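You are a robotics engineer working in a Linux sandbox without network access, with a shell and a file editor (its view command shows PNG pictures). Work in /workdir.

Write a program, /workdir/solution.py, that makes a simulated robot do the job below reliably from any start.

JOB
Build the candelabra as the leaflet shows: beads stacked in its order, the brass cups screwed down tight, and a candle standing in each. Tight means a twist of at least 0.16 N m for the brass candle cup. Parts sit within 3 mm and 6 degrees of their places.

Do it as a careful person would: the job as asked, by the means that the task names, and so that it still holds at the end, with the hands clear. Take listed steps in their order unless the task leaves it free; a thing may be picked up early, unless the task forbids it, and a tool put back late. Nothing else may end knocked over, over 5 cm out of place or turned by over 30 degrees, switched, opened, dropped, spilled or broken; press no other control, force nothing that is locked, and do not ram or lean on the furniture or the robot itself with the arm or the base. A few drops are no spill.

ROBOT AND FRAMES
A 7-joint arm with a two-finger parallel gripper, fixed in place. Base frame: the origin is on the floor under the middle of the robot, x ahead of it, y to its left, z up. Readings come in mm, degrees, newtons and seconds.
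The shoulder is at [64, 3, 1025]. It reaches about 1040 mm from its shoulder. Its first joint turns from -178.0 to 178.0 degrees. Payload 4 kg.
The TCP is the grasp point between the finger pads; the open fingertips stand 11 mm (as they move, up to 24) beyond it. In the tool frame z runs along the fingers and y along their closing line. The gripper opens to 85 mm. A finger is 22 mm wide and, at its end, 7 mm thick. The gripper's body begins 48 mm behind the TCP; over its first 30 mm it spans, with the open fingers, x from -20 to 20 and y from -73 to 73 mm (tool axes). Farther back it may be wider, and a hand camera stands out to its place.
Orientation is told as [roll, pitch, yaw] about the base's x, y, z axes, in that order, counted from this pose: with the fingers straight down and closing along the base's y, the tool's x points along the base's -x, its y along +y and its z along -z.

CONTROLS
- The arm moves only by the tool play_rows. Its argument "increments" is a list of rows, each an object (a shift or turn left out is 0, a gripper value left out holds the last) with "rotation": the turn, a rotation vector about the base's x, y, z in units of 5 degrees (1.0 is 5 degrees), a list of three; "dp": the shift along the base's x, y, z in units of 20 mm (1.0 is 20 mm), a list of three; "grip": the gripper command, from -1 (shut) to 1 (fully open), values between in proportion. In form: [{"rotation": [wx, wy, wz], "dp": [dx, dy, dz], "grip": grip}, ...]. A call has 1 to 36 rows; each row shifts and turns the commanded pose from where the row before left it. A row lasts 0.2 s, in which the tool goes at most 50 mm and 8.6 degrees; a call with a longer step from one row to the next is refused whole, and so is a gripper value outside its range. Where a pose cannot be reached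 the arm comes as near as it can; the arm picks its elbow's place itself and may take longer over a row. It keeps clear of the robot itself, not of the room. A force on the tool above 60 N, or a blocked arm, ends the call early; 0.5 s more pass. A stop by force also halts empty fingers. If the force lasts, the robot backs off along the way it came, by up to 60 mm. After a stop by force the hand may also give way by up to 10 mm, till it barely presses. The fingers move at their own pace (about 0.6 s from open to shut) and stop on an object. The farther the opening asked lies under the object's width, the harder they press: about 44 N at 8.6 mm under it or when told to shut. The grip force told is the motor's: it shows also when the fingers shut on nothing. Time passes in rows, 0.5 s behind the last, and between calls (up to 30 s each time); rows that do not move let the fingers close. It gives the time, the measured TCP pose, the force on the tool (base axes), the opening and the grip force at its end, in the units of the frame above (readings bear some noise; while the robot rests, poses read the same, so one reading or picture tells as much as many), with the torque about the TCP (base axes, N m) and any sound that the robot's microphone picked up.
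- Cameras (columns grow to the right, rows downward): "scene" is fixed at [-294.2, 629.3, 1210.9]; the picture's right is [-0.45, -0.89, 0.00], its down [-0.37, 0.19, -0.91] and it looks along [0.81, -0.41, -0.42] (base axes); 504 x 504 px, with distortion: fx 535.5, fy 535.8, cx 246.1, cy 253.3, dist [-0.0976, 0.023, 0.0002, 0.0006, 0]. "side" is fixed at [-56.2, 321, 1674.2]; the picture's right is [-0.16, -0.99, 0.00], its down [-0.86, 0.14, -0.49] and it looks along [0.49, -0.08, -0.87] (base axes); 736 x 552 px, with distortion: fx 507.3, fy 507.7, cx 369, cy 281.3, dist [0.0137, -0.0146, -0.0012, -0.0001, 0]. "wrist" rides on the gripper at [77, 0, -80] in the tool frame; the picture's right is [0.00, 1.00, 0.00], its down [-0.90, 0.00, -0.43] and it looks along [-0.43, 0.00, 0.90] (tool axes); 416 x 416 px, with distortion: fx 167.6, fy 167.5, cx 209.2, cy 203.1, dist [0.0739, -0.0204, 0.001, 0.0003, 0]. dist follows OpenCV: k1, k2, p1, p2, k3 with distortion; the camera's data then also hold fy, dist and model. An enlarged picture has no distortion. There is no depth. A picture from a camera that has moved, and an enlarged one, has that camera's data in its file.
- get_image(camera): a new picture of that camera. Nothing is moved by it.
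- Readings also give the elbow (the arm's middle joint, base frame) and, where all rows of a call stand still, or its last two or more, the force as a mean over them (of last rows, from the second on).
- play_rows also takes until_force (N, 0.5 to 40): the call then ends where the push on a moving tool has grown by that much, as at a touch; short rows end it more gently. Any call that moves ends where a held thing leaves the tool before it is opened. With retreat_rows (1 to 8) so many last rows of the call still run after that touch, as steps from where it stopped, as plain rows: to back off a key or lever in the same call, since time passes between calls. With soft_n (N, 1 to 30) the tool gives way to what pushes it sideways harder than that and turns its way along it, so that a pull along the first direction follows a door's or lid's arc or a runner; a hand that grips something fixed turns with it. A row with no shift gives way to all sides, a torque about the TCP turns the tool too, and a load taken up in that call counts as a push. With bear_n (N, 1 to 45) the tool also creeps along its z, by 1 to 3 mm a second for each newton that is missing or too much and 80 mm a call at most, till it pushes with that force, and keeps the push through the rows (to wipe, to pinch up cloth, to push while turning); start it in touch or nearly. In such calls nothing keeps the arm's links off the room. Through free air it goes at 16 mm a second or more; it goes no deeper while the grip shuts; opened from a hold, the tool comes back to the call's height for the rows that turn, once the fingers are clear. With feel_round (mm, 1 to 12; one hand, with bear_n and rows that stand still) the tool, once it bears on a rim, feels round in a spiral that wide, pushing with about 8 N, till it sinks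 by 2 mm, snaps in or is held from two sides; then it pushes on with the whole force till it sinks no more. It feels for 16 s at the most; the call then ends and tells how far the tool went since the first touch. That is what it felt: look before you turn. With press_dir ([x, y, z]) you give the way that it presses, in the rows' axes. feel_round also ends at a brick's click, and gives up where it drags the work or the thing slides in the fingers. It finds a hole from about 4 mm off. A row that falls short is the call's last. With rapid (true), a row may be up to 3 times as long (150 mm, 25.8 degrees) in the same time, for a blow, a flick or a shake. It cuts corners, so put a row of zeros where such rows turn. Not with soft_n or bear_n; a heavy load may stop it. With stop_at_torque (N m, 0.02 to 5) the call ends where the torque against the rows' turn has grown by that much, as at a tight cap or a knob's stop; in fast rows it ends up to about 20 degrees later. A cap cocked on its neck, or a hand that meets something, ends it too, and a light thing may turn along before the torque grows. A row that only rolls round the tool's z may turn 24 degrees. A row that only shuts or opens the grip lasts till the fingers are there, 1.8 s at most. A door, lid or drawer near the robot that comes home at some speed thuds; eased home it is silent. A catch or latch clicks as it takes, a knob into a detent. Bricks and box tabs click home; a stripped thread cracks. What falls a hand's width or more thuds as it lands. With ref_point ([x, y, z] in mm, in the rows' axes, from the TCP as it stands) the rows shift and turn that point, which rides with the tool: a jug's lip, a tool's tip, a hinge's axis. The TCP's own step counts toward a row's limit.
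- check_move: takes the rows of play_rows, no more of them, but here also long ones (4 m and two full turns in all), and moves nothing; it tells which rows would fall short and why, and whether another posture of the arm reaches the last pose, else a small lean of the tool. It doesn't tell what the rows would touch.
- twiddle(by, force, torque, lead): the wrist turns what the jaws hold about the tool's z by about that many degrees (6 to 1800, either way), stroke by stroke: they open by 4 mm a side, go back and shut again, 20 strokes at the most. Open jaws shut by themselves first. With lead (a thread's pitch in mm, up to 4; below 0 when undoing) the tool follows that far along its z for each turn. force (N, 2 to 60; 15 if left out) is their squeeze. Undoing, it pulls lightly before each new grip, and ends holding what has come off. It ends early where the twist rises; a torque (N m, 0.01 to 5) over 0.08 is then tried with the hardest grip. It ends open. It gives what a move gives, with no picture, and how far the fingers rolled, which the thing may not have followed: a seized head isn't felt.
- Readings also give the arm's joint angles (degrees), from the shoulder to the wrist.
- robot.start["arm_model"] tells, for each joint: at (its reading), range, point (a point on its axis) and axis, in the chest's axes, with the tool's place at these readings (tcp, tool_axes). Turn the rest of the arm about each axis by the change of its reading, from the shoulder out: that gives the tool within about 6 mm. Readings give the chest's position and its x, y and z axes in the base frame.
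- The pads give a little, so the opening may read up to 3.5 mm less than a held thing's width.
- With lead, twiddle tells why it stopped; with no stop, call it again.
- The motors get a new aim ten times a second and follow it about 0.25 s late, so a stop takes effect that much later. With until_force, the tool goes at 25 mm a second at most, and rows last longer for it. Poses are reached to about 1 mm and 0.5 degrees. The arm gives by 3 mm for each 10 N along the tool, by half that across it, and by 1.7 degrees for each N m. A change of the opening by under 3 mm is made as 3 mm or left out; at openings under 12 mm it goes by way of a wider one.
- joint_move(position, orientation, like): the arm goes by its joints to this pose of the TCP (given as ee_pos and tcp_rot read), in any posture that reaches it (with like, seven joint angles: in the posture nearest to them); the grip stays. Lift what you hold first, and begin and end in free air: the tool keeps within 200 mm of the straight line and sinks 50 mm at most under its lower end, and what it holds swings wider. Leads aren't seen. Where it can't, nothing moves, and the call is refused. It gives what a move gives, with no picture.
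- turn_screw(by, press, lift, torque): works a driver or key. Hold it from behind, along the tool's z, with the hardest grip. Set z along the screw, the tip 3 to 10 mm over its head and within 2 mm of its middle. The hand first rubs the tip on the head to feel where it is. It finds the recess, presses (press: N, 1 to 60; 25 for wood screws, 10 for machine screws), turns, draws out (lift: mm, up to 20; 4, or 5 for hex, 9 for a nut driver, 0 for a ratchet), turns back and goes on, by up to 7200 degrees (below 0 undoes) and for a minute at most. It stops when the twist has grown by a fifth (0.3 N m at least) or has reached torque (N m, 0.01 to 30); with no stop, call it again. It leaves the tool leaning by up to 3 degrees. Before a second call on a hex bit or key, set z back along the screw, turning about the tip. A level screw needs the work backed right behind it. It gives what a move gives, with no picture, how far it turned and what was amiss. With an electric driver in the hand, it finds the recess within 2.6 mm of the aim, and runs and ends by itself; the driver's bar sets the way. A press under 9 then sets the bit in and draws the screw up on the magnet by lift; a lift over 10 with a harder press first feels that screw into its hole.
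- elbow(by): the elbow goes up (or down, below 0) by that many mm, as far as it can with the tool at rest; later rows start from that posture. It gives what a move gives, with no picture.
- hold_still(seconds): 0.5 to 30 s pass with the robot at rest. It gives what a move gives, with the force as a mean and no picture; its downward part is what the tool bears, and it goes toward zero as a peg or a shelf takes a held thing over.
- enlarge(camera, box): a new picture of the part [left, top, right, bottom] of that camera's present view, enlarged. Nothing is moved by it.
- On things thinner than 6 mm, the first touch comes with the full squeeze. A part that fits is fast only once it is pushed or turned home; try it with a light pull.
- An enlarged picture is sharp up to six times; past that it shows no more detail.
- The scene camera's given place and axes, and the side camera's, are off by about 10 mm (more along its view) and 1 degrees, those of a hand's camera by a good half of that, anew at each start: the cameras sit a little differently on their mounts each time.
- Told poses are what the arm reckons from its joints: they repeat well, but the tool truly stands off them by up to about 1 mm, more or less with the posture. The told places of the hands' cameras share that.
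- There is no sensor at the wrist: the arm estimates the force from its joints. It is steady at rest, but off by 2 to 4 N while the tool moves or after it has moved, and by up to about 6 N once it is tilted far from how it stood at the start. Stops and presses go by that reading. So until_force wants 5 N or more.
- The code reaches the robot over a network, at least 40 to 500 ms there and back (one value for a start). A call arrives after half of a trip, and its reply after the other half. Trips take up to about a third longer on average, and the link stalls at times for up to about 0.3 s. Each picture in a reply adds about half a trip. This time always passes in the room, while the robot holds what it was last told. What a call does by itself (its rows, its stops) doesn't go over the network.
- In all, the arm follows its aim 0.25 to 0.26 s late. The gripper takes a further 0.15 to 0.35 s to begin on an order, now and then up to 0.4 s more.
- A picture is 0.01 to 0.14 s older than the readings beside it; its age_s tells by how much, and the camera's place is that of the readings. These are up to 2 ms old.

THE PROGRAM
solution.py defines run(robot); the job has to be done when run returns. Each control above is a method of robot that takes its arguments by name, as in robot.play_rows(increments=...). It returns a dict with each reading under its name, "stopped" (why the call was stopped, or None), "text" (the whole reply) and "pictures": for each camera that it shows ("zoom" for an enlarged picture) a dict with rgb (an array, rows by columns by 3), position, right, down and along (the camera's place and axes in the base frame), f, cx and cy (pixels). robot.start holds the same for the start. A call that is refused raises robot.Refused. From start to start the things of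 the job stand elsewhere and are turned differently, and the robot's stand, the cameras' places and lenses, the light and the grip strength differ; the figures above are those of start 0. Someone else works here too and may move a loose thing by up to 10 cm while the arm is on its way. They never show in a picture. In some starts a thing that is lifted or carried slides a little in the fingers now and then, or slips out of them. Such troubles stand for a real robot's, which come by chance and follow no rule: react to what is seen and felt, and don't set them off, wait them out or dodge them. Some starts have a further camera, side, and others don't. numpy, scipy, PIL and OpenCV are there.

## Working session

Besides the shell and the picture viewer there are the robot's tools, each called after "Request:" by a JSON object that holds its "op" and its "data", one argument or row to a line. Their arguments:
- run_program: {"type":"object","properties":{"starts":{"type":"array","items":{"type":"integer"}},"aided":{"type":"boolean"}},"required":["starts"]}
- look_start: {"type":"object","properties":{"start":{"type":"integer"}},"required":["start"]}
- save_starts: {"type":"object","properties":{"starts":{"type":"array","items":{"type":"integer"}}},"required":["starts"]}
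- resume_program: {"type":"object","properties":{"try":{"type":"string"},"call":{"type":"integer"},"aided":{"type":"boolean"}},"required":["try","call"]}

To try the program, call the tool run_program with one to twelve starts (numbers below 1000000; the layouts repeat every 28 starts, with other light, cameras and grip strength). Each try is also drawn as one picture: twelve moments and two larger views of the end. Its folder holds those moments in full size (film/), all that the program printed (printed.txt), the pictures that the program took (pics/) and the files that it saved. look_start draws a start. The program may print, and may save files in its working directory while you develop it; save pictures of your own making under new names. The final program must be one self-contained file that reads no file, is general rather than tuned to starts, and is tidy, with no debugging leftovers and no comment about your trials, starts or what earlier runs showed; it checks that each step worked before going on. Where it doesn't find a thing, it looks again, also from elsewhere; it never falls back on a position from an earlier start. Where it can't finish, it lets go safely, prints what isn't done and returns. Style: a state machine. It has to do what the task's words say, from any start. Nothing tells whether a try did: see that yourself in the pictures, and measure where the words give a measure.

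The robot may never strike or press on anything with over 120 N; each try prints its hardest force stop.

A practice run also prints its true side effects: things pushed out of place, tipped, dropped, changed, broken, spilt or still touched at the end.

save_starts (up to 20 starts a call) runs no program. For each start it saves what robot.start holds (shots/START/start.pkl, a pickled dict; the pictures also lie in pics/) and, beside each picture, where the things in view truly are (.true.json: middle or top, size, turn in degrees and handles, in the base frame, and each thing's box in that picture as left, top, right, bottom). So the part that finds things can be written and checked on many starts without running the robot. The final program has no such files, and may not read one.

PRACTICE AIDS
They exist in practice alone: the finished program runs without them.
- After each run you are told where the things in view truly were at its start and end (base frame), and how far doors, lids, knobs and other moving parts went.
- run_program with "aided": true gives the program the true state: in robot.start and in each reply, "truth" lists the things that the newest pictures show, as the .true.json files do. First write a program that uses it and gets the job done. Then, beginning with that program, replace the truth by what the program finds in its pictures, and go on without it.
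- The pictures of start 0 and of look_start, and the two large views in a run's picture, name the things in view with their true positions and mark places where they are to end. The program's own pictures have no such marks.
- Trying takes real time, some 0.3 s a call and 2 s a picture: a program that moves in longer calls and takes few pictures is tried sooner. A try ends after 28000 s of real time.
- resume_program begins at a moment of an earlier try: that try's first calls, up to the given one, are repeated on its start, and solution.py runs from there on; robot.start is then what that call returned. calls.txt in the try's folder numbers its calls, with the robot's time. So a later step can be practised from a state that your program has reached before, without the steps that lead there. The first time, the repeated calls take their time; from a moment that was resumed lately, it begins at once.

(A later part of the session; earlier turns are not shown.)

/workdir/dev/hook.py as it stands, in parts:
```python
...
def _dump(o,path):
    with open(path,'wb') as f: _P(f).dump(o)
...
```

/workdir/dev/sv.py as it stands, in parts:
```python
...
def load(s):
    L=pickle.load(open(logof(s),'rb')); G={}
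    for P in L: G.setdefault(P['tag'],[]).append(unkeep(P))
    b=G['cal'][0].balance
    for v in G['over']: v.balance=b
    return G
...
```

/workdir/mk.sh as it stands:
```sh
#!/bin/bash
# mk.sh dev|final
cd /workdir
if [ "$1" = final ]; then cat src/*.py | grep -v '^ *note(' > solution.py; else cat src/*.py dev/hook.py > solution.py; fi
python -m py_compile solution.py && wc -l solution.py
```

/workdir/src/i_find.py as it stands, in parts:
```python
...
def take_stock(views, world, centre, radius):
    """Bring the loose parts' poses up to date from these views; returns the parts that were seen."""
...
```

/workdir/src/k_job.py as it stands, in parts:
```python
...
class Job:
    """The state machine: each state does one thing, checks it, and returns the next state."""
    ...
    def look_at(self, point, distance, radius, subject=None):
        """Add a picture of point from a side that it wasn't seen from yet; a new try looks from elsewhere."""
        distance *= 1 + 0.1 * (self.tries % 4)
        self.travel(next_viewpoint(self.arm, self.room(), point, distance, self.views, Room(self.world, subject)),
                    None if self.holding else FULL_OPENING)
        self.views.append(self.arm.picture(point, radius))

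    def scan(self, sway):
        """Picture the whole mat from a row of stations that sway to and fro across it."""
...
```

```bash
cd /workdir; cat src/c_camera.py src/f_charts.py src/g_world.py; sed -n 1,93p src/b_kit.py
```

```text
# ----------------------------------------------------------------------------- pictures

class View:
    """One picture with the camera's pose; mount is the correction of that pose."""

    def __init__(self, picture, mount=None, balance=(1, 1, 1)):
        self.rgb = picture["rgb"]
        axes = np.array([picture["right"], picture["down"], picture["along"]], float).T
        self.told = Pose(picture["position"], Rotation.from_matrix(axes).as_matrix())
        self.pose = self.told @ mount if mount else self.told
        self.K = np.array([[picture["f"], 0, picture["cx"]],
                           [0, picture.get("fy", picture["f"]), picture["cy"]], [0, 0, 1.0]])
        self.enlarged = "dist" not in picture
        if not self.enlarged:
            maps = cv2.initUndistortRectifyMap(self.K, np.asarray(picture["dist"], float), None, self.K,
                                               self.rgb.shape[1::-1], cv2.CV_32FC1)
            self.rgb = cv2.remap(self.rgb, *maps, cv2.INTER_CUBIC, borderMode=cv2.BORDER_REPLICATE)
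        self.focal, self.centre = np.diag(self.K)[:2], self.K[:2, 2]
        self.balance = np.float32(balance)
        self.tool = self.opening = self.subject = None
        self._layers = {}

    def project(self, points):
        local = self.pose.local(points)
        return local[..., :2] / np.maximum(local[..., 2:], 1e-3) * self.focal + self.centre

    def scale_at(self, point):
        """Pixels per mm at this point."""
        return self.focal[0] / max(self.pose.local(point)[2], 1.0)

    def rays(self, pixels):
        flat = (np.asarray(pixels, float) - self.centre) / self.focal
        return unit(np.concatenate([flat, np.ones_like(flat[..., :1])], -1) @ self.pose.R.T)

    def on_plane(self, pixels, point, normal=UP):
        rays = self.rays(pixels)
        return self.pose.p + rays * ((point - self.pose.p) @ normal / (rays @ normal))[..., None]

    def inside(self, pixels, margin=2):
        height, width = self.rgb.shape[:2]
        u, v = pixels[..., 0], pixels[..., 1]
        return (u > margin) & (u < width - 1 - margin) & (v > margin) & (v < height - 1 - margin)

    def sees(self, pixels):
        """Which of these pixels (rows by columns by 2) lie in the picture and beside the hand."""
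        return self.inside(pixels, 8) & (sample(self.hand_mask(), pixels) == 0)

    def hand_mask(self):
        """The pixels that the robot's own hand covers."""
        if "hand" not in self._layers:
            mask = np.zeros(self.rgb.shape[:2], np.uint8)
            for low, high in zip(*hand_boxes(self.opening)[:, :-3]):
                corners = self.tool.apply(box_corners(low - 1.5, high + 1.5))
                pixels = np.clip(self.project(corners), -8000, 8000).astype(np.int32)
                cv2.fillConvexPoly(mask, cv2.convexHull(pixels), 1)
            self._layers["hand"] = mask
        return self._layers["hand"]

    def smooth(self):
        """The white-balanced, lightly smoothed picture, from 0 to about 1."""
        if "smooth" not in self._layers:
            image = self.rgb.astype(np.float32) * (self.balance / 255)
            self._layers["smooth"] = cv2.GaussianBlur(image, (0, 0), 0.8)
        return self._layers["smooth"]

    def likeness(self, colour):
        """How well each pixel matches the named colour, from 0 to 1."""
        if colour not in self._layers:
            hue, saturation, value = cv2.split(cv2.cvtColor(self.smooth(), cv2.COLOR_RGB2HSV))
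            if COLOURS[colour] is None:
                match = ramp(saturation, 0.20, 0.12) * ramp(value, 0.35, 0.55)
            else:
                middle, spread, least, most = COLOURS[colour]
                match = (ramp(abs(wrap(hue - middle, 360)), 1.5 * spread, spread) * ramp(value, 0.08, 0.16)
                         * ramp(saturation, 0.7 * least, least) * ramp(saturation, 1.2 * most, most))
            self._layers[colour] = match.astype(np.float32)
        return self._layers[colour]


def sample(image, pixels):
    return cv2.remap(image, pixels.astype(np.float32), None, cv2.INTER_LINEAR)


# ----------------------------------------------------------------------------- charts of the table

class Chart:
    """A square grid in the xy plane of a pose, on which pictures are laid."""

    def __init__(self, pose, half, step):
        self.pose, self.half, self.step = pose, half, step
        ticks = np.arange(-half, half + step / 2, step)
        x, y = np.meshgrid(ticks, ticks)
        self.points = pose.apply(np.dstack([x, y, np.zeros_like(x)]))

    def point(self, cells):
        flat = np.asarray(cells, float) * self.step - self.half
        return self.pose.apply(np.concatenate([flat, np.zeros_like(flat[..., :1])], -1))

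    def blend(self, views, feature):
        """The mean of feature(view) over the views that see each cell, and their number."""
        total, count = 0.0, 0.0
        for view in views:
            pixels = view.project(self.points)
            seen = view.sees(pixels)
            total, count = total + seen * sample(feature(view), pixels), count + seen
        return np.float32(total / np.maximum(count, 1)), count

    def column(self, views, colour, heights):
        """How much of this colour stands over each cell, at these heights."""
        charts = [Chart(self.pose @ Pose(UP * height), self.half, self.step) for height in heights]
        return np.mean([chart.blend(views, lambda view: view.likeness(colour))[0] for chart in charts], 0)

    def spots(self, image, radius, allowed, least, count):
        """The points of the strongest blobs of about this radius, among the allowed cells."""
        sharp, blurred = (cv2.GaussianBlur(image, (0, 0), k * radius / self.step) for k in (0.7, 1.8))
        contrast = sharp - blurred
        peaks = contrast == cv2.dilate(contrast, np.ones([int(30 / self.step) | 1] * 2))
        rows, columns = np.nonzero(peaks & allowed & (contrast > least))
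        strongest = np.argsort(-contrast[rows, columns])[:count]
        return list(self.points[rows[strongest], columns[strongest]])

    def best_match(self, image, template, reach, yaws):
        """The pose and the response of template(along, across), a kernel, where it fits the image best."""
        x, y = np.meshgrid(*[np.arange(-int(reach / self.step), int(reach / self.step) + 1) * self.step] * 2)
        best = None
        for yaw in yaws:
            kernel = np.float32(template(x * np.cos(yaw) + y * np.sin(yaw), y * np.cos(yaw) - x * np.sin(yaw)))
            _, score, _, cell = cv2.minMaxLoc(cv2.filter2D(image, -1, kernel, borderType=cv2.BORDER_CONSTANT))
            if best is None or score > best[1]:
                best = Pose(self.point(cell), self.pose.R @ turn(UP * yaw)), score
        return best

    def best_rectangle(self, image, size, band, yaws, depth=1000.0):
        """The rectangle that, down to depth from its edge, stands out most from a band round it."""
        def template(along, across):
            beyond = np.maximum(abs(along) - size[0] / 2, abs(across) - size[1] / 2)
            core, body, whole = (ramp(beyond - edge, self.step / 2, -self.step / 2) for edge in (-depth, 0, band))
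            inner, outer = body - core, whole - body
            return inner / inner.sum() - outer / outer.sum()

        return self.best_match(image, template, norm(size) / 2 + 1.5 * band, yaws)

    def best_row(self, image, pitch, radius, yaws):
        """The row of three round spots that stands out most from rings round them."""
        def template(along, across):
            apart = np.min([np.hypot(along - k * pitch, across) for k in (-1, 0, 1)], 0)
            inner, outer = (np.exp(-0.5 * (apart / (k * radius)) ** 2) for k in (0.6, 1.5))
            return inner / inner.sum() - outer / outer.sum()

        return self.best_match(image, template, pitch + 4 * radius, yaws)


def white_balance(views):
    """The gains that make the bright, plain surfaces in these pictures grey."""
    pixels = np.concatenate([view.rgb[::4, ::4].reshape(-1, 3) for view in views]).astype(float)
    brightest = pixels.max(1)
    plain = (pixels.min(1) > 0.72 * brightest) & (brightest < 250) & (brightest > np.percentile(brightest, 65))
    white = np.median(pixels[plain], 0)
    return white.mean() / white


def shade(view):
    """Each pixel's brightness as a share of the picture's white."""
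    grey = view.smooth().mean(-1)
    return grey / np.percentile(grey[::4, ::4], 93)


def speckle(view):
    """High on the base's dark terrazzo."""
    grey = shade(view)
    mean = cv2.GaussianBlur(grey, (0, 0), 2.5)
    grain = cv2.GaussianBlur(norm(view.smooth() - cv2.GaussianBlur(view.smooth(), (0, 0), 1.5)), (0, 0), 1.5)
    return np.float32(ramp(grain / (mean + 0.05), 0.02, 0.08) * ramp(mean, 0.65, 0.5) * ramp(mean, 0.1, 0.2))


def matness(view):
    """High on the blue-grey mat."""
    grey, rgb = shade(view), view.smooth() + 0.01
    blueness = rgb[..., 2] / rgb[..., 0]
    return np.float32(ramp(grey, 0.88, 0.72) * ramp(grey, 0.18, 0.3) * ramp(blueness, 0.88, 1.0))


def paleness(view):
    """High on white things, and higher still on a dark bore or crease among white."""
    rgb, grey = view.smooth(), shade(view)
    plain = ramp(np.ptp(rgb, axis=-1) / rgb.max(), 0.14, 0.07)
    side = int(14 * view.scale_at(view.subject)) | 1
    filled = cv2.morphologyEx(grey, cv2.MORPH_CLOSE, np.ones((side, side)))
    return np.float32(plain * ramp(filled, 0.7, 0.9) * (1 + 12 * (filled - grey)))


def colourfulness(view):
    rgb = view.smooth()
    chroma = rgb.max(-1) - rgb.min(-1)
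    return cv2.GaussianBlur(chroma, (0, 0), 2) - cv2.GaussianBlur(chroma, (0, 0), 6)


def clutter_height(views, centre):
    """The height at which the coloured things in different pictures fall on each other."""
    def agreement(z):
        chart = Chart(Pose([centre[0], centre[1], z]), 1000, 10)
        layers = [chart.blend([view], features.get)[0] for view in views]
        return sum(np.sum(a * b) for a, b in itertools.combinations(layers, 2))

    features = {view: colourfulness(view) for view in views}
    return max(np.arange(centre[2] - 450, centre[2] - 100, 8), key=agreement)

# ----------------------------------------------------------------------------- what stands on the table

@dataclass(eq=False)
class Part:
    name: str
    shape: Shape
    colour: str
    pose: Pose = None       # where it was last seen; None while it is held or lost
    trust: float = 0.0      # how much of its outline was seen there
    placed: bool = False


def slab(size, depth, step=5.0):
    """Points on the top and the sides of a block whose top is centred on the origin."""
    points = grid(spaced(-size[0] / 2, size[0] / 2, step), spaced(-size[1] / 2, size[1] / 2, step),
                  spaced(-depth, 0, step))
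    return points[(points[:, 2] == 0) | (abs(points[:, :2]) == np.array(size) / 2).any(1)]


def on_base(points, margin=0.0):
    """Which of these points (in the base's own frame) lie within its rounded outline."""
    straight = (BASE_SIZE[0] - BASE_SIZE[1]) / 2
    return np.hypot(np.maximum(abs(points[..., 0]) - straight, 0), points[..., 1]) < BASE_SIZE[1] / 2 + margin


class World:
    """The poses of the things: of a part's centre, else of a top's middle. The mat's y points away from the robot."""

    def __init__(self):
        self.mat = self.base = self.rack = self.leaflet = None
        self.parts = [Part(f"{colour} {name}", BEADS[name], colour) for _, colour, name in THREADING]
        self.parts += [Part("cup", CUP, "gold") for _ in RODS] + [Part("candle", CANDLE, "wax") for _ in RODS]

    def tip(self, rod):
        return self.base @ Pose([RODS[rod][0], 0, RODS[rod][1]])

    def floor(self, points, margin=0.0):
        """The height of the mat or the table under these points."""
        over_mat = (abs(self.mat.local(points)[..., :2]) < np.array(MAT_SIZE) / 2 + margin).all(-1)
        return self.mat.p[2] - MAT_THICKNESS * ~over_mat

    def ground(self, points):
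        """The height of what a loose part would lie on at these points."""
        local = self.base.local(points)
        return np.where(on_base(local), points[..., 2] - local[..., 2] / self.base.axis[2], self.floor(points))

    def level_with(self, part):
        """Take the floor's height from a part that stands flat on it; the arm's reckoning varies with its posture."""
        foot = part.pose.apply(part.shape.corners)[:, 2].min()
        gap = foot - self.floor(part.pose.p)
        if abs(part.pose.axis[2]) > np.cos(3 * DEG) and abs(gap) < 2.5 and part.shape is not CANDLE:
            self.mat = self.mat.shifted(UP * (part.pose.p[2] - part.shape.top - self.floor(part.pose.p)))

    def rack_places(self):
        return [self.rack @ Pose([k * RACK_PITCH, 0, -RACK_DEPTH - CANDLE.bottom]) for k in (-1, 0, 1)]

    def in_rack(self, points):
        if not self.rack:
            return np.zeros(points.shape[:-1], bool)
        local = self.rack.local(points)
        return (abs(local[..., :2]) < np.array(RACK_SIZE) / 2).all(-1) & (local[..., 2] < 3)

    def obstacles(self, without=None):
        clouds = [part.pose.apply(part.shape.skin) for part in self.parts if part.pose and part is not without]
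        if self.base:
            block = grid(spaced(-155, 155, 5), spaced(-40, 40, 5), [0, -8, -16, -24])
            block = block[on_base(block, 1.5) & ((block[:, 2] == 0) | ~on_base(block, -4))]
            clouds += [self.base.apply(block)] + [self.tip(rod).apply(ring(4, -depth, 5)) for rod in RODS
                                                  for depth in spaced(0, RODS[rod][1], 4)]
        if self.rack:
            clouds.append(self.rack.apply(slab(RACK_SIZE, RACK_HEIGHT)))
        if self.leaflet:
            clouds.append(self.leaflet.apply(slab(LEAFLET_SIZE, 0.0, 10.0)))
        return np.concatenate(clouds + [np.zeros((0, 3))])


class Room:
    """Tells how far the hand stays from everything else; load is a held part's corners in the tool frame."""

    def __init__(self, world, without=None, load=None):
        self.world, self.points, self.load = world, world.obstacles(without), load

    def clearance(self, tool, opening):
        low, high = hand_boxes(opening)
        if self.load is not None:
            low, high = np.r_[low, [self.load.min(0)]], np.r_[high, [self.load.max(0)]]
        corners = tool.apply(box_corners(low, high))
        near = self.points[((self.points > corners.min(0) - 30) & (self.points < corners.max(0) + 30)).all(1)]
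        return min(30.0, self.headroom(corners) + 4, TABLE_REACH - abs(self.world.mat.local(corners)[:, 0]).max(),
                   box_distance(tool.local(near), low, high))

    def headroom(self, points):
        """How far the points stay above the mat and the table."""
        return (points[:, 2] - self.world.floor(points, 3.0)).min()

    def off_the_floor(self, tool, opening, gap):
        """The pose, raised if need be so that the hand stays gap above the floor."""
        return tool.shifted(UP * max(0, gap - self.headroom(tool.apply(box_corners(*hand_boxes(opening))))))

    def gripping(self, tool, width, opening):
        """The clearance while the jaws go between these two openings; the fingertips may skim the floor."""
        if self.headroom(tool.apply(box_corners(*hand_boxes(width)))) < 1.0:
            return 0.0
        return min(self.clearance(tool, opening), self.clearance(tool, width))

    def blocking(self, eye, point):
        """How many points of other things lie about the line of sight from eye to point."""
        way = unit(eye - point)
        along = (self.points - point) @ way
        return np.sum((along > 15) & (norm(self.points - point - along[:, None] * way) < 18))

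# ----------------------------------------------------------------------------- the kit

class Solid:
    """A rigid thing made of convex pieces, each given by its corners."""

    sides, holes = 0, ()

    def __init__(self, *pieces):
        self.pieces, self.corners = pieces, np.concatenate(pieces)
        self.size = norm(self.corners).max()


class Shape(Solid):
    """A convex part, given by its outline (radius, z) about its bore; sides > 0 makes a prism.

    holes are (radius, z, facing, dark) circles, seen from the end that they face.
    grip_band is the stretch of z where the jaws can take it; flips tells whether its ends are alike.
    rests are the tilts of its bore, in degrees, at which it can lie on a table.
    pivot is the z about which it can rock once it is at its place.
    """

    def __init__(self, outline, grip_band, sides=0, holes=(), flips=True, rests=(0, 90), pivot=0.0):
        self.outline, self.pivot = np.array(outline, float), pivot
        self.grip_band, self.sides, self.holes, self.flips, self.rests = grip_band, sides, holes, flips, rests
        self.bottom, self.top = self.outline[0, 1], self.outline[-1, 1]
        self.width = 2 * self.outline[:, 0].max()
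        count, phase = (sides, np.pi / sides) if sides else (40, 0.0)
        self.radius = self.width / 2 / np.cos(phase)
        self.rings = [ring(r / np.cos(phase), z, count, phase) for r, z in self.outline]
        super().__init__(np.concatenate(self.rings))
        self.skin = self.surface(4.0)

    def surface(self, step):
        """Points spread over the surface, as a round body."""
        points = []
        outline = np.r_[[[0, self.bottom]], self.outline * [2 * self.radius / self.width, 1], [[0, self.top]]]
        for a, b in zip(outline, outline[1:]):
            for t in spaced(0, 1, step / norm(b - a))[1:]:
                r, z = a + (b - a) * t
                points.append(ring(r, z, max(1, int(2 * np.pi * r / step))))
        return np.concatenate(points)


def bead_shape(outline, grip_band, sides=0, **more):
    depth = outline[-1][1] - 1.6
    return Shape(outline, grip_band, sides, [(4.6, depth, 1, True), (4.6, -depth, -1, True)], **more)


CONE = bead_shape([(21.2, -12), (22, -11), (22, -3.8), (11, 12)], (-11, -4), flips=False, rests=(0, 90, 125, 180))
BALL = bead_shape([(np.sqrt(17.5 ** 2 - z * z), z) for z in np.linspace(-14, 14, 11)], (-3, 3))
DISC = bead_shape([(21.5, -8), (23, -3.5), (23, 3.5), (21.5, 8)], (-4, 4))
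CUBE = bead_shape([(14, -13), (15, -12), (15, 12), (14, 13)], (-12, 12), 4)
HEXAGON = bead_shape([(18, -10), (19, -9), (19, 9), (18, 10)], (-9, 9), 6)
CUP = Shape([(9, -17), (14.45, -11.5), (14.45, 16.4), (13.8, 17)], (-6, 16),
            holes=[(11.4, 16, 1, False), (11.4, -3.3, 1, False), (4, -17, -1, True)], flips=False, rests=(0, 90, 180))
CANDLE = Shape([(10, -52), (11, -50.5), (11, 42), (8.6, 47), (3.3, 51.5)], (8, 42), flips=False, pivot=-42.0)
CANDLE.skin = np.r_[CANDLE.skin, [[0, 0, 57], [0, 0, 62]]]     # the wick
CUP_DEPTH, THREAD_PITCH = 20.3, 1.25

BEADS = {"cone": CONE, "ball": BALL, "disc": DISC, "cube": CUBE, "hexagon": HEXAGON}

# Each rod's place along the base and its height.
RODS = {"short": (-100.0, 75.0), "medium": (100.0, 93.0), "tall": (0.0, 125.0)}

ROD_SET = Solid(*[np.r_[ring(4, 0, 16), ring(4, height - 1, 16), ring(3.2, height, 16)] + place * X_AXIS
                  for place, height in RODS.values()])

ROD_END = Shape([(8, -10), (8, 10)], (-8, 8))     # with room round it

# The leaflet's steps 2 to 6.
THREADING = [
    ("short", "teal", "cone"), ("tall", "purple", "hexagon"), ("medium", "red", "cone"),
    ("short", "yellow", "ball"), ("tall", "pink", "ball"), ("medium", "yellow", "cube"),
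    ("short", "red", "disc"), ("tall", "green", "cube"), ("medium", "blue", "disc"),
    ("tall", "orange", "disc"), ("medium", "white", "hexagon"),
    ("tall", "blue", "ball"),
]

BASE_SIZE, BASE_HEIGHT = (310.0, 80.0), 32.0
MAT_SIZE, MAT_THICKNESS = (800.0, 340.0), 10.0
RACK_SIZE, RACK_HEIGHT, RACK_DEPTH, RACK_PITCH = (162.0, 42.0), 20.0, 16.0, 55.0
LEAFLET_SIZE, LEAFLET_LEAN = (470.0, 330.0), 60 * DEG
TABLE_REACH = 575.0     # the hand keeps within this of the mat's middle, along the mat

# Hue in degrees, its tolerance, the least and the most saturation; white has no hue.
# Gold is brass together with its highlights and shadows.
COLOURS = {
    "red": (358, 9, 0.42, 1), "orange": (22, 9, 0.45, 1), "brass": (39, 13, 0.36, 1), "yellow": (49, 9, 0.40, 1),
    "green": (128, 22, 0.25, 1), "teal": (178, 17, 0.28, 1), "blue": (222, 14, 0.36, 1),
    "purple": (270, 17, 0.25, 1), "pink": (335, 13, 0.20, 1),
    "gold": (46, 18, 0.2, 1), "wax": (46, 15, 0.095, 0.195), "wood": (38, 14, 0.10, 0.36), "white": None,
}
```

```bash
cd /workdir; cp solution.py tmp/final_042.py; cp -r src tmp/src_042; python - <<'E' 2>&1 | tail -40
import json,glob
for s in range(28):
    fs=glob.glob(f'/workdir/shots/{s}/pics/*.true.json')+glob.glob(f'/workdir/shots/{s}/*.true.json')
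    got=None
    for f in fs:
        t=json.load(open(f))
        t=t.get('things',t) if isinstance(t,dict) else t
        for x in t:
            if 'white hex' in x.get('name',''): got=x
    print(s,got and {k:v for k,v in got.items() if k not in('name','box')})
E
```

```text
0 {'centre': [193.0, 497.0, 755.0], 'size': [38.0, 44.0, 20.0], 'yaw': 150.0, 'tilt': 16, 'foot_top_z': [739.0, 771.0]}
1 {'centre': [437.0, 566.0, 759.0], 'size': [38.0, 44.0, 20.0], 'yaw': -87.0, 'tilt': 0, 'foot_top_z': [749.0, 769.0]}
2 {'centre': [540.0, 496.0, 759.0], 'size': [38.0, 44.0, 20.0], 'yaw': -84.0, 'tilt': 0, 'foot_top_z': [749.0, 769.0]}
3 {'centre': [404.0, 485.0, 759.0], 'size': [38.0, 44.0, 20.0], 'yaw': 30.0, 'tilt': 0, 'foot_top_z': [749.0, 769.0]}
4 {'centre': [232.0, 302.0, 755.0], 'size': [38.0, 44.0, 20.0], 'yaw': 7.0, 'tilt': 15, 'foot_top_z': [738.0, 772.0]}
5 {'centre': [482.0, 554.0, 759.0], 'size': [38.0, 44.0, 20.0], 'yaw': -91.0, 'tilt': 0, 'foot_top_z': [749.0, 769.0]}
6 {'centre': [394.0, 499.0, 759.0], 'size': [38.0, 44.0, 20.0], 'yaw': -53.0, 'tilt': 0, 'foot_top_z': [749.0, 769.0]}
7 {'centre': [633.0, 381.0, 755.0], 'size': [38.0, 44.0, 20.0], 'yaw': -73.0, 'tilt': 17, 'foot_top_z': [739.0, 772.0]}
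8 {'centre': [298.0, 618.0, 759.0], 'size': [38.0, 44.0, 20.0], 'yaw': 63.0, 'tilt': 0, 'foot_top_z': [749.0, 769.0]}
9 {'centre': [150.0, 436.0, 759.0], 'size': [38.0, 44.0, 20.0], 'yaw': -103.0, 'tilt': 0, 'foot_top_z': [749.0, 769.0]}
10 {'centre': [149.0, 531.0, 759.0], 'size': [38.0, 44.0, 20.0], 'yaw': -135.0, 'tilt': 0, 'foot_top_z': [749.0, 769.0]}
11 {'centre': [249.0, 286.0, 755.0], 'size': [38.0, 44.0, 20.0], 'yaw': -140.0, 'tilt': 16, 'foot_top_z': [739.0, 770.0]}
12 {'centre': [487.0, 579.0, 759.0], 'size': [38.0, 44.0, 20.0], 'yaw': -67.0, 'tilt': 0, 'foot_top_z': [749.0, 769.0]}
13 {'centre': [398.0, 649.0, 759.0], 'size': [38.0, 44.0, 20.0], 'yaw': 177.0, 'tilt': 0, 'foot_top_z': [749.0, 769.0]}
14 {'centre': [225.0, 545.0, 756.0], 'size': [38.0, 44.0, 20.0], 'yaw': 70.0, 'tilt': 21, 'foot_top_z': [737.0, 775.0]}
15 {'centre': [189.0, 420.0, 755.0], 'size': [38.0, 44.0, 20.0], 'yaw': -44.0, 'tilt': 17, 'foot_top_z': [740.0, 771.0]}
16 {'centre': [371.0, 406.0, 759.0], 'size': [38.0, 44.0, 20.0], 'yaw': -170.0, 'tilt': 0, 'foot_top_z': [749.0, 769.0]}
17 {'centre': [225.0, 535.0, 759.0], 'size': [38.0, 44.0, 20.0], 'yaw': 47.0, 'tilt': 0, 'foot_top_z': [749.0, 769.0]}
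18 {'centre': [141.0, 443.0, 759.0], 'size': [38.0, 44.0, 20.0], 'yaw': -101.0, 'tilt': 0, 'foot_top_z': [749.0, 769.0]}
19 {'centre': [269.0, 346.0, 756.0], 'size': [38.0, 44.0, 20.0], 'yaw': -59.0, 'tilt': 20, 'foot_top_z': [738.0, 774.0]}
20 {'centre': [182.0, 451.0, 759.0], 'size': [38.0, 44.0, 20.0], 'yaw': 2.0, 'tilt': 0, 'foot_top_z': [749.0, 769.0]}
21 {'centre': [437.0, 210.0, 759.0], 'size': [38.0, 44.0, 20.0], 'yaw': -148.0, 'tilt': 0, 'foot_top_z': [749.0, 769.0]}
22 {'centre': [295.0, 631.0, 759.0], 'size': [38.0, 44.0, 20.0], 'yaw': -171.0, 'tilt': 0, 'foot_top_z': [749.0, 769.0]}
23 {'centre': [333.0, 366.0, 759.0], 'size': [38.0, 44.0, 20.0], 'yaw': -169.0, 'tilt': 0, 'foot_top_z': [749.0, 769.0]}
24 {'centre': [197.0, 288.0, 758.0], 'size': [38.0, 44.0, 20.0], 'yaw': 130.0, 'tilt': 25, 'foot_top_z': [738.0, 777.0]}
25 {'centre': [224.0, 408.0, 759.0], 'size': [38.0, 44.0, 20.0], 'yaw': -59.0, 'tilt': 0, 'foot_top_z': [749.0, 769.0]}
26 {'centre': [149.0, 502.0, 759.0], 'size': [38.0, 44.0, 20.0], 'yaw': 46.0, 'tilt': 0, 'foot_top_z': [749.0, 769.0]}
27 {'centre': [492.0, 72.0, 759.0], 'size': [38.0, 44.0, 20.0], 'yaw': -152.0, 'tilt': 0, 'foot_top_z': [749.0, 769.0]}
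```

```bash
cd /workdir; sed -n 330,644p src/k_job.py
```

```text
            if not aside:
                self.site = self.step.site(self.world.base)
            self.placing = best_placing(arm, Room(self.world), shape, self.hold, self.site)
            if not self.placing:
                return self.set_aside
            self.travel(self.over_seat(self.site.entry + HOVER))
            planned, base = self.over_seat(0.0), self.world.base
            self.measure_hold()
            if not (aside or self.glance_at_base() or sought):
                self.seek_base()
                sought = True
                continue
            self.placing.seat = self.world.base @ base.inverse() @ self.placing.seat
            change = self.over_seat(0.0).offset_from(planned)
            if norm(change[:3]) < 4 and norm(change[3:]) < 5 * DEG:
                self.way_out = self.over_seat(max(self.site.entry + HOVER, standoff(shape)))
                return self.set_down if aside else {CUP: self.mount, CANDLE: self.stand}.get(shape, self.thread)
        raise Trouble("it doesn't stay put in the fingers")

    def set_aside(self):
        """Find a spare site for a part that can't go to its place as it is held."""
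        room = Room(self.world)
        for self.site in spare_sites(self.arm, room, self.part.shape):
            if best_placing(self.arm, room, self.part.shape, self.hold, self.site):
                return self.carry
        return self.put_down

    def over_seat(self, height):
        """The tool pose that holds the part so far over its seat."""
        return (self.placing.seat @ self.hold).shifted(self.site.up * height)

    def height(self):
        """How far over its seat the held part is."""
        return (self.arm.tool.p - self.over_seat(0.0).p) @ self.site.up

    def measure_hold(self):
        """See how the part sits in the fingers."""
        shape = self.part.shape
        view = self.arm.picture((self.arm.tool @ self.hold.inverse()).p, 1.5 * shape.size)
        fit = fit_held(shape, self.part.colour, view.tool @ self.hold.inverse(), view) if self.gripped() else None
        if not fit:
            raise Trouble("it isn't seen in the fingers")
        self.hold = fit.pose.inverse() @ view.tool

    def glance_at_base(self):
        """Measure the base anew from where the hand is; tells whether it was seen about where it stood."""
        pattern = self.pattern
        self.views = [self.arm.picture(self.world.base.p, 165)]
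        base = pattern.locate(self.views, pattern.base, 10.0, 0.5)
        note('base', base and base.offset_from(pattern.base) / [1, 1, 1, DEG, DEG, DEG])
        if not base or norm(base.offset_from(pattern.base) * [1, 1, 1, 150, 150, 150]) > 4:
            return False
        self.update_base(base)
        return True

    def seek_base(self):
        """Find the base again from two more sides."""
        for _ in range(2):
            self.look_at(self.world.base.p, 340, 280)
        base = self.pattern.locate(self.views, self.pattern.base, 130.0, 20.0)
        if not base:
            raise Trouble("the base isn't seen")
        self.pattern.base = base
        self.update_base(base)

    def update_base(self, base):
        self.world.base = base
        for step in self.steps:
            if step.done:
                step.part.pose = step.seat(base)

    def enter(self, depth, least):
        """Lower the part into its way in by up to depth; after misses, aim a little to one side after another."""
        arm, entry = self.arm, self.site.entry
        if self.misses > 1:
            self.placing.seat = self.placing.seat.shifted(heading(2.4 * self.misses) * np.sqrt(self.misses))
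        arm.settle(self.over_seat(entry + 4))
        arm.touch(arm.aim.shifted(-self.site.up * (4 + depth)), 6.0, step=1.2)
        note('entered', entry - self.height())
        if not self.gripped():
            raise Trouble("it has slipped out")
        if entry - self.height() < least:
            self.misses += 1
            raise Trouble(f"it stopped {entry - self.height():.1f} mm into its way in")

    def thread(self):
        """Slide the bead down its rod as far as the hand can follow."""
        self.enter(7.0, 5.5)
        self.arm.touch(self.over_seat(self.placing.drop + 0.3), 8.0, step=5.0)
        if self.site.entry - self.height() < min(10, self.site.entry - 3):
            raise Trouble("it jams on the rod")
        return self.let_go

    def stand(self):
        """Slide the candle into its cup, down to the bottom."""
        self.enter(8.0, 6.5)
        if not self.arm.touch(self.over_seat(-8.0), 7.0, step=1.5):
            raise Trouble("it doesn't meet the bottom of its cup")
        note('stood', self.height())
        return self.let_go

    def mount(self):
        """Set the cup on the end of its rod, turn it, and pull lightly to see that its thread has caught."""
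        arm, up, first = self.arm, self.site.up, min(self.placing.stroke, 120 * DEG)
        self.enter(6.0, -0.5)
        self.placing.seat = self.placing.seat.shifted(up * (self.height() - self.site.entry + FIRST_THREAD - 0.5))
        self.turned = 0.0
        for _ in range(3):
            if not self.twist(first - self.rolled, 4 * DEG):
                break
        arm.touch(arm.aim.shifted(up * 4.0), 6.0, step=0.6)
        note('caught', self.height() - self.site.entry + FIRST_THREAD)
        if self.height() > self.site.entry or not self.gripped():
            self.misses += 1
            raise Trouble("its thread doesn't catch")
        arm.move(self.round_cup(self.rolled))
        arm.jaws(CUP.width + RELEASE)
        self.holding, self.part.pose = False, self.placing.seat
        return self.screw

    def screw(self):
        """Screw the cup down, briskly while its thread is sure to run free, till it proves tight again and again."""
        free_run, proofs = (self.site.entry - FIRST_THREAD) / LEAD, 0
        while self.turned < 2 * free_run:
            self.turn_back()
            self.arm.jaws(0.0)
            if not self.gripped():
                self.turned = self.part.pose = None
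                raise Trouble("it isn't on the rod")
            brisk = self.turned < free_run - DEG and not proofs
            angle = min(free_run - self.turned if brisk else 0.0, self.placing.stroke - TRIAL)
            angle = max(angle, 15 * DEG if proofs else 45 * DEG)
            stopped = self.twist(angle, (8 if brisk else 3) * DEG)
            note('twist', angle / DEG, self.rolled / DEG, self.turned / DEG)
            if brisk and not stopped:
                self.arm.jaws(CUP.width + RELEASE)
                continue
            proofs = proofs + 1 if self.try_twist() >= TIGHT else 0
            if proofs == PROOFS:
                self.back_off()
                return self.check
        self.turned = None
        raise Trouble("it doesn't get tight")

    def round_cup(self, angle, lead=0.0):
        """The tool pose at the cup's height, turned clockwise by angle from the start of a stroke."""
        sunk = LEAD * (self.turned or 0.0) + lead * (angle - self.rolled)
        height = max(self.site.entry - FIRST_THREAD - sunk, 0.0)
        return self.over_seat(height).spun(self.placing.seat, -angle)

    def twist(self, angle, step):
        """Turn the gripped cup on by angle; tells whether a rising twist ended that early."""
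        arm, start = self.arm, self.rolled
        stop = arm.play([self.round_cup(a, LEAD) for a in spaced(start, start + angle, step)[1:]],
                        stop_at_torque=STIFF)
        if stop:
            rolled = -turn_vector(arm.tool.R @ self.round_cup(start).R.T) @ self.site.up
            angle = max(wrap(rolled - angle / 2) + angle / 2, DEG)
        self.turned, self.rolled = self.turned + angle, start + angle
        if stop and "torque" not in stop:
            raise Trouble(stop)
        return stop is not None

    def try_twist(self):
        """The twist that the cup stands: the mean over a few nudges, against the same nudges with open jaws."""
        def mean_twist():
            readings = []
            for pose in nudges:
                arm.move(pose)
                readings.append(arm.moment @ self.site.up)
            note('nudges', np.array(readings))
            return np.mean(readings)

        arm = self.arm
        start, *nudges = (self.round_cup(self.rolled + angle) for angle in np.linspace(0, TRIAL, 7))
        gripping = mean_twist()
        self.turned, self.rolled = self.turned + TRIAL, self.rolled + TRIAL
        arm.jaws(CUP.width + RELEASE)
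        arm.move(start)
        return gripping - mean_twist()

    def turn_back(self):
        """Go back to the start of the stroke."""
        rolled, self.rolled = self.rolled, 0.0
        if rolled:
            self.arm.follow([self.round_cup(back) for back in spaced(rolled, 0, 8 * DEG)[1:]])

    def regrip(self):
        """Bring the open hand back round a cup that is on its rod."""
        way_out = self.over_seat(standoff(CUP))
        self.travel(way_out, CUP.width + RELEASE)
        self.way_out, self.turned = way_out, self.turned or 0.0
        if self.arm.touch(self.round_cup(0.0), 9.0):
            self.turned = self.part.pose = None
            raise Trouble("the hand met something on the way in")
        return self.screw

    def set_down(self):
        """Lower the part onto its spare site."""
        self.arm.move(self.over_seat(6.0))
        self.arm.touch(self.over_seat(-2.5), 6.0, step=1.5)
        return self.let_go

    def put_down(self):
        """Lower the part, as it is held, onto the freest bit of the mat."""
        arm = self.arm
        tool = spare_drop(arm, Room(self.world), self.hold.local(self.part.shape.corners), self.width + RELEASE)
        self.travel(tool.shifted(UP * 60))
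        self.way_out, self.site = arm.aim, Site([], UP)
        arm.touch(tool.shifted(UP * -15), 6.0, step=2.5)
        self.placing = Placing(0.0, arm.tool @ self.hold.inverse(), 0.0, 0.0)
        return self.let_go

    def let_go(self):
        """Open the jaws and back off."""
        self.arm.jaws(self.width + RELEASE)
        self.holding, self.part.pose = False, self.placing.seat
        self.back_off()
        if self.site.entry:
            return self.check
        self.tries += 1
        return self.recover

    def check(self):
        """See that the part is at its place; if it sits on its rod in some other way, take it again."""
        part, shape, site = self.part, self.part.shape, self.step.site(self.world.base)
        seat = site.poses[0]
        self.views = [self.arm.picture(seat.p, 2 * shape.size)]
        while True:
            pose = fit_seated(shape, part.colour, seat, self.views)
            if pose and in_place(shape, pose, seat, min(4.5 + self.tries / 4, 6) * DEG):
                part.pose, part.placed = seat, True
                print(f"done: {self.step}")
                return self.choose
            if len(self.views) > 3:
                break
            self.look_at(seat.p, 170 + 2 * shape.size, 2 * shape.size + site.entry / 2, part)
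        part.pose = fit_seated(shape, part.colour, seat, self.views, spaced(0, site.entry, 6))
        self.last_place = seat.p
        if not part.pose or self.tries >= TRIES_PER_STEP:
            raise Trouble("it isn't at its place")
        self.tries += 2
        return self.regrip if shape is CUP else self.pick

    # ---- states: mending and ending

    def recover(self):
        """Back off, and go on from where the part now is."""
        arm, spent = self.arm, self.tries >= TRIES_PER_STEP
        if self.pattern is None or self.step is None or self.tries > TRIES_PER_STEP + 2:
            return self.survey if self.pattern is None and not spent else self.leave
        if self.holding and self.gripped():
            self.back_off()
            self.turned = None
            if spent or self.width != self.part.shape.width:
                return self.put_down
            return self.carry if self.misses < MISSES_PER_HOLD else self.set_aside
        over_seat = self.holding and norm(self.step.seat(self.world.base).local(arm.tool.p)[:2]) < 30
        if self.holding:
            self.holding, self.fallen, self.last_place = False, True, np.r_[arm.tool.p[:2], self.world.mat.p[2]]
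        if self.way_out or over_seat:
            arm.jaws(max(arm.opening, self.part.shape.width + RELEASE))
            self.back_off()
        if spent:
            return self.choose if self.early else self.leave
        if self.turned is not None:
            return self.regrip
        return self.check if over_seat else self.review if self.fallen else self.look

    def review(self):
        """See whether a fallen part has turned the topmost bead of a stack; such a bead is set right first."""
        self.fallen = False
        for step in {step.rod: step for step in self.steps if step.done}.values():
            part, shape, site = step.part, step.shape, step.site(self.world.base)
            if not shape.sides:
                continue
            seat, self.views = site.poses[0], []
            for _ in range(2):
                self.look_at(seat.p, 170 + 2 * shape.size, 2 * shape.size, part)
            pose = fit_seated(shape, part.colour, seat, self.views)
            if pose and not in_place(shape, pose, seat, 5 * DEG) and plan_grasp(
                    self.arm, self.room(part), shape, pose, [site]):
                self.step, self.part, self.early, part.pose, part.placed = step, part, False, pose, False
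                return self.pick
        return self.look

    def inspect(self):
        """See that the candles still stand in their cups, and take up again what doesn't."""
        base, self.views = self.world.base, []
        self.inspections += 1
        middle = base.apply(UP * self.steps[-2].height)
        while len(self.views) < 4:
            self.look_at(middle, 260, 170)
            amiss = [step for step in self.steps[-len(RODS):]
                     if not fit_seated(CANDLE, step.part.colour, step.seat(base), self.views)]
            if not amiss:
                return self.leave
        for step in amiss:
            step.part.pose, step.part.placed = None, False
        return self.choose if self.inspections < 3 else self.leave

    def leave(self):
        """Let go of whatever is still held, just where it is, and lift the hand clear."""
        arm = self.arm
        if self.holding:
            self.way_out, self.holding = arm.aim, False
            arm.touch(arm.aim.shifted(UP * (self.world.mat.p[2] - arm.aim.p[2])), 6.0, step=2.5)
            arm.jaws(self.width + RELEASE)
        self.back_off()
        if self.world.mat:
            self.travel(arm.within_reach(arm.raised(self.world.mat.p[2] + 350)) or arm.aim)


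def run(robot):
    Job(robot).run()
```

```bash
cd /workdir; cat > dev/extra.py <<'E'
def choose(self):
    import builtins
    HEX={0:[193,497,755],4:[232,302,755],7:[633,381,755],11:[249,286,755],14:[225,545,756],15:[189,420,755],19:[269,346,756],24:[197,288,758]}
    part=next(p for p in self.world.parts if p.name=='white hexagon')
    ts=[x for pic in [self.arm.robot.start] for x in (lambda t:t.get('things',t) if isinstance(t,dict) else t or [])(pic.get('truth')) if 'white hex' in x.get('name','')]
    true=np.array(ts[0]['centre'],float) if ts else part.pose.p
    print('true',true,'survey',part.pose and part.pose.p,part.trust,'parts',sum(p.pose is not None for p in self.world.parts))
    sets={'true':true,'scan0':[v._id for v in self.views]}
    for k in range(3):
        self.tries=k; self.views=[]
        for _ in range(2): self.look_at(true,170+2*part.shape.size,125,part)
        sets[f'close{k}']=[v._id for v in self.views]
        ok=part in take_stock(self.views,self.world,true,115)
        print('close',k,ok,part.pose and part.pose.p,part.trust)
    self.tries=0; self.views=[]
    for _ in range(2): self.look_at(true,340,230)
    sets['wide']=[v._id for v in self.views]
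    sets['scan1']=[v._id for v in self.scan(-50.0)]
    _dump((self,sets),'sets.pkl')
    self.steps.clear()
    return None
Job.choose=choose
E
./mk.sh dev
```

```text
2326 solution.py
```

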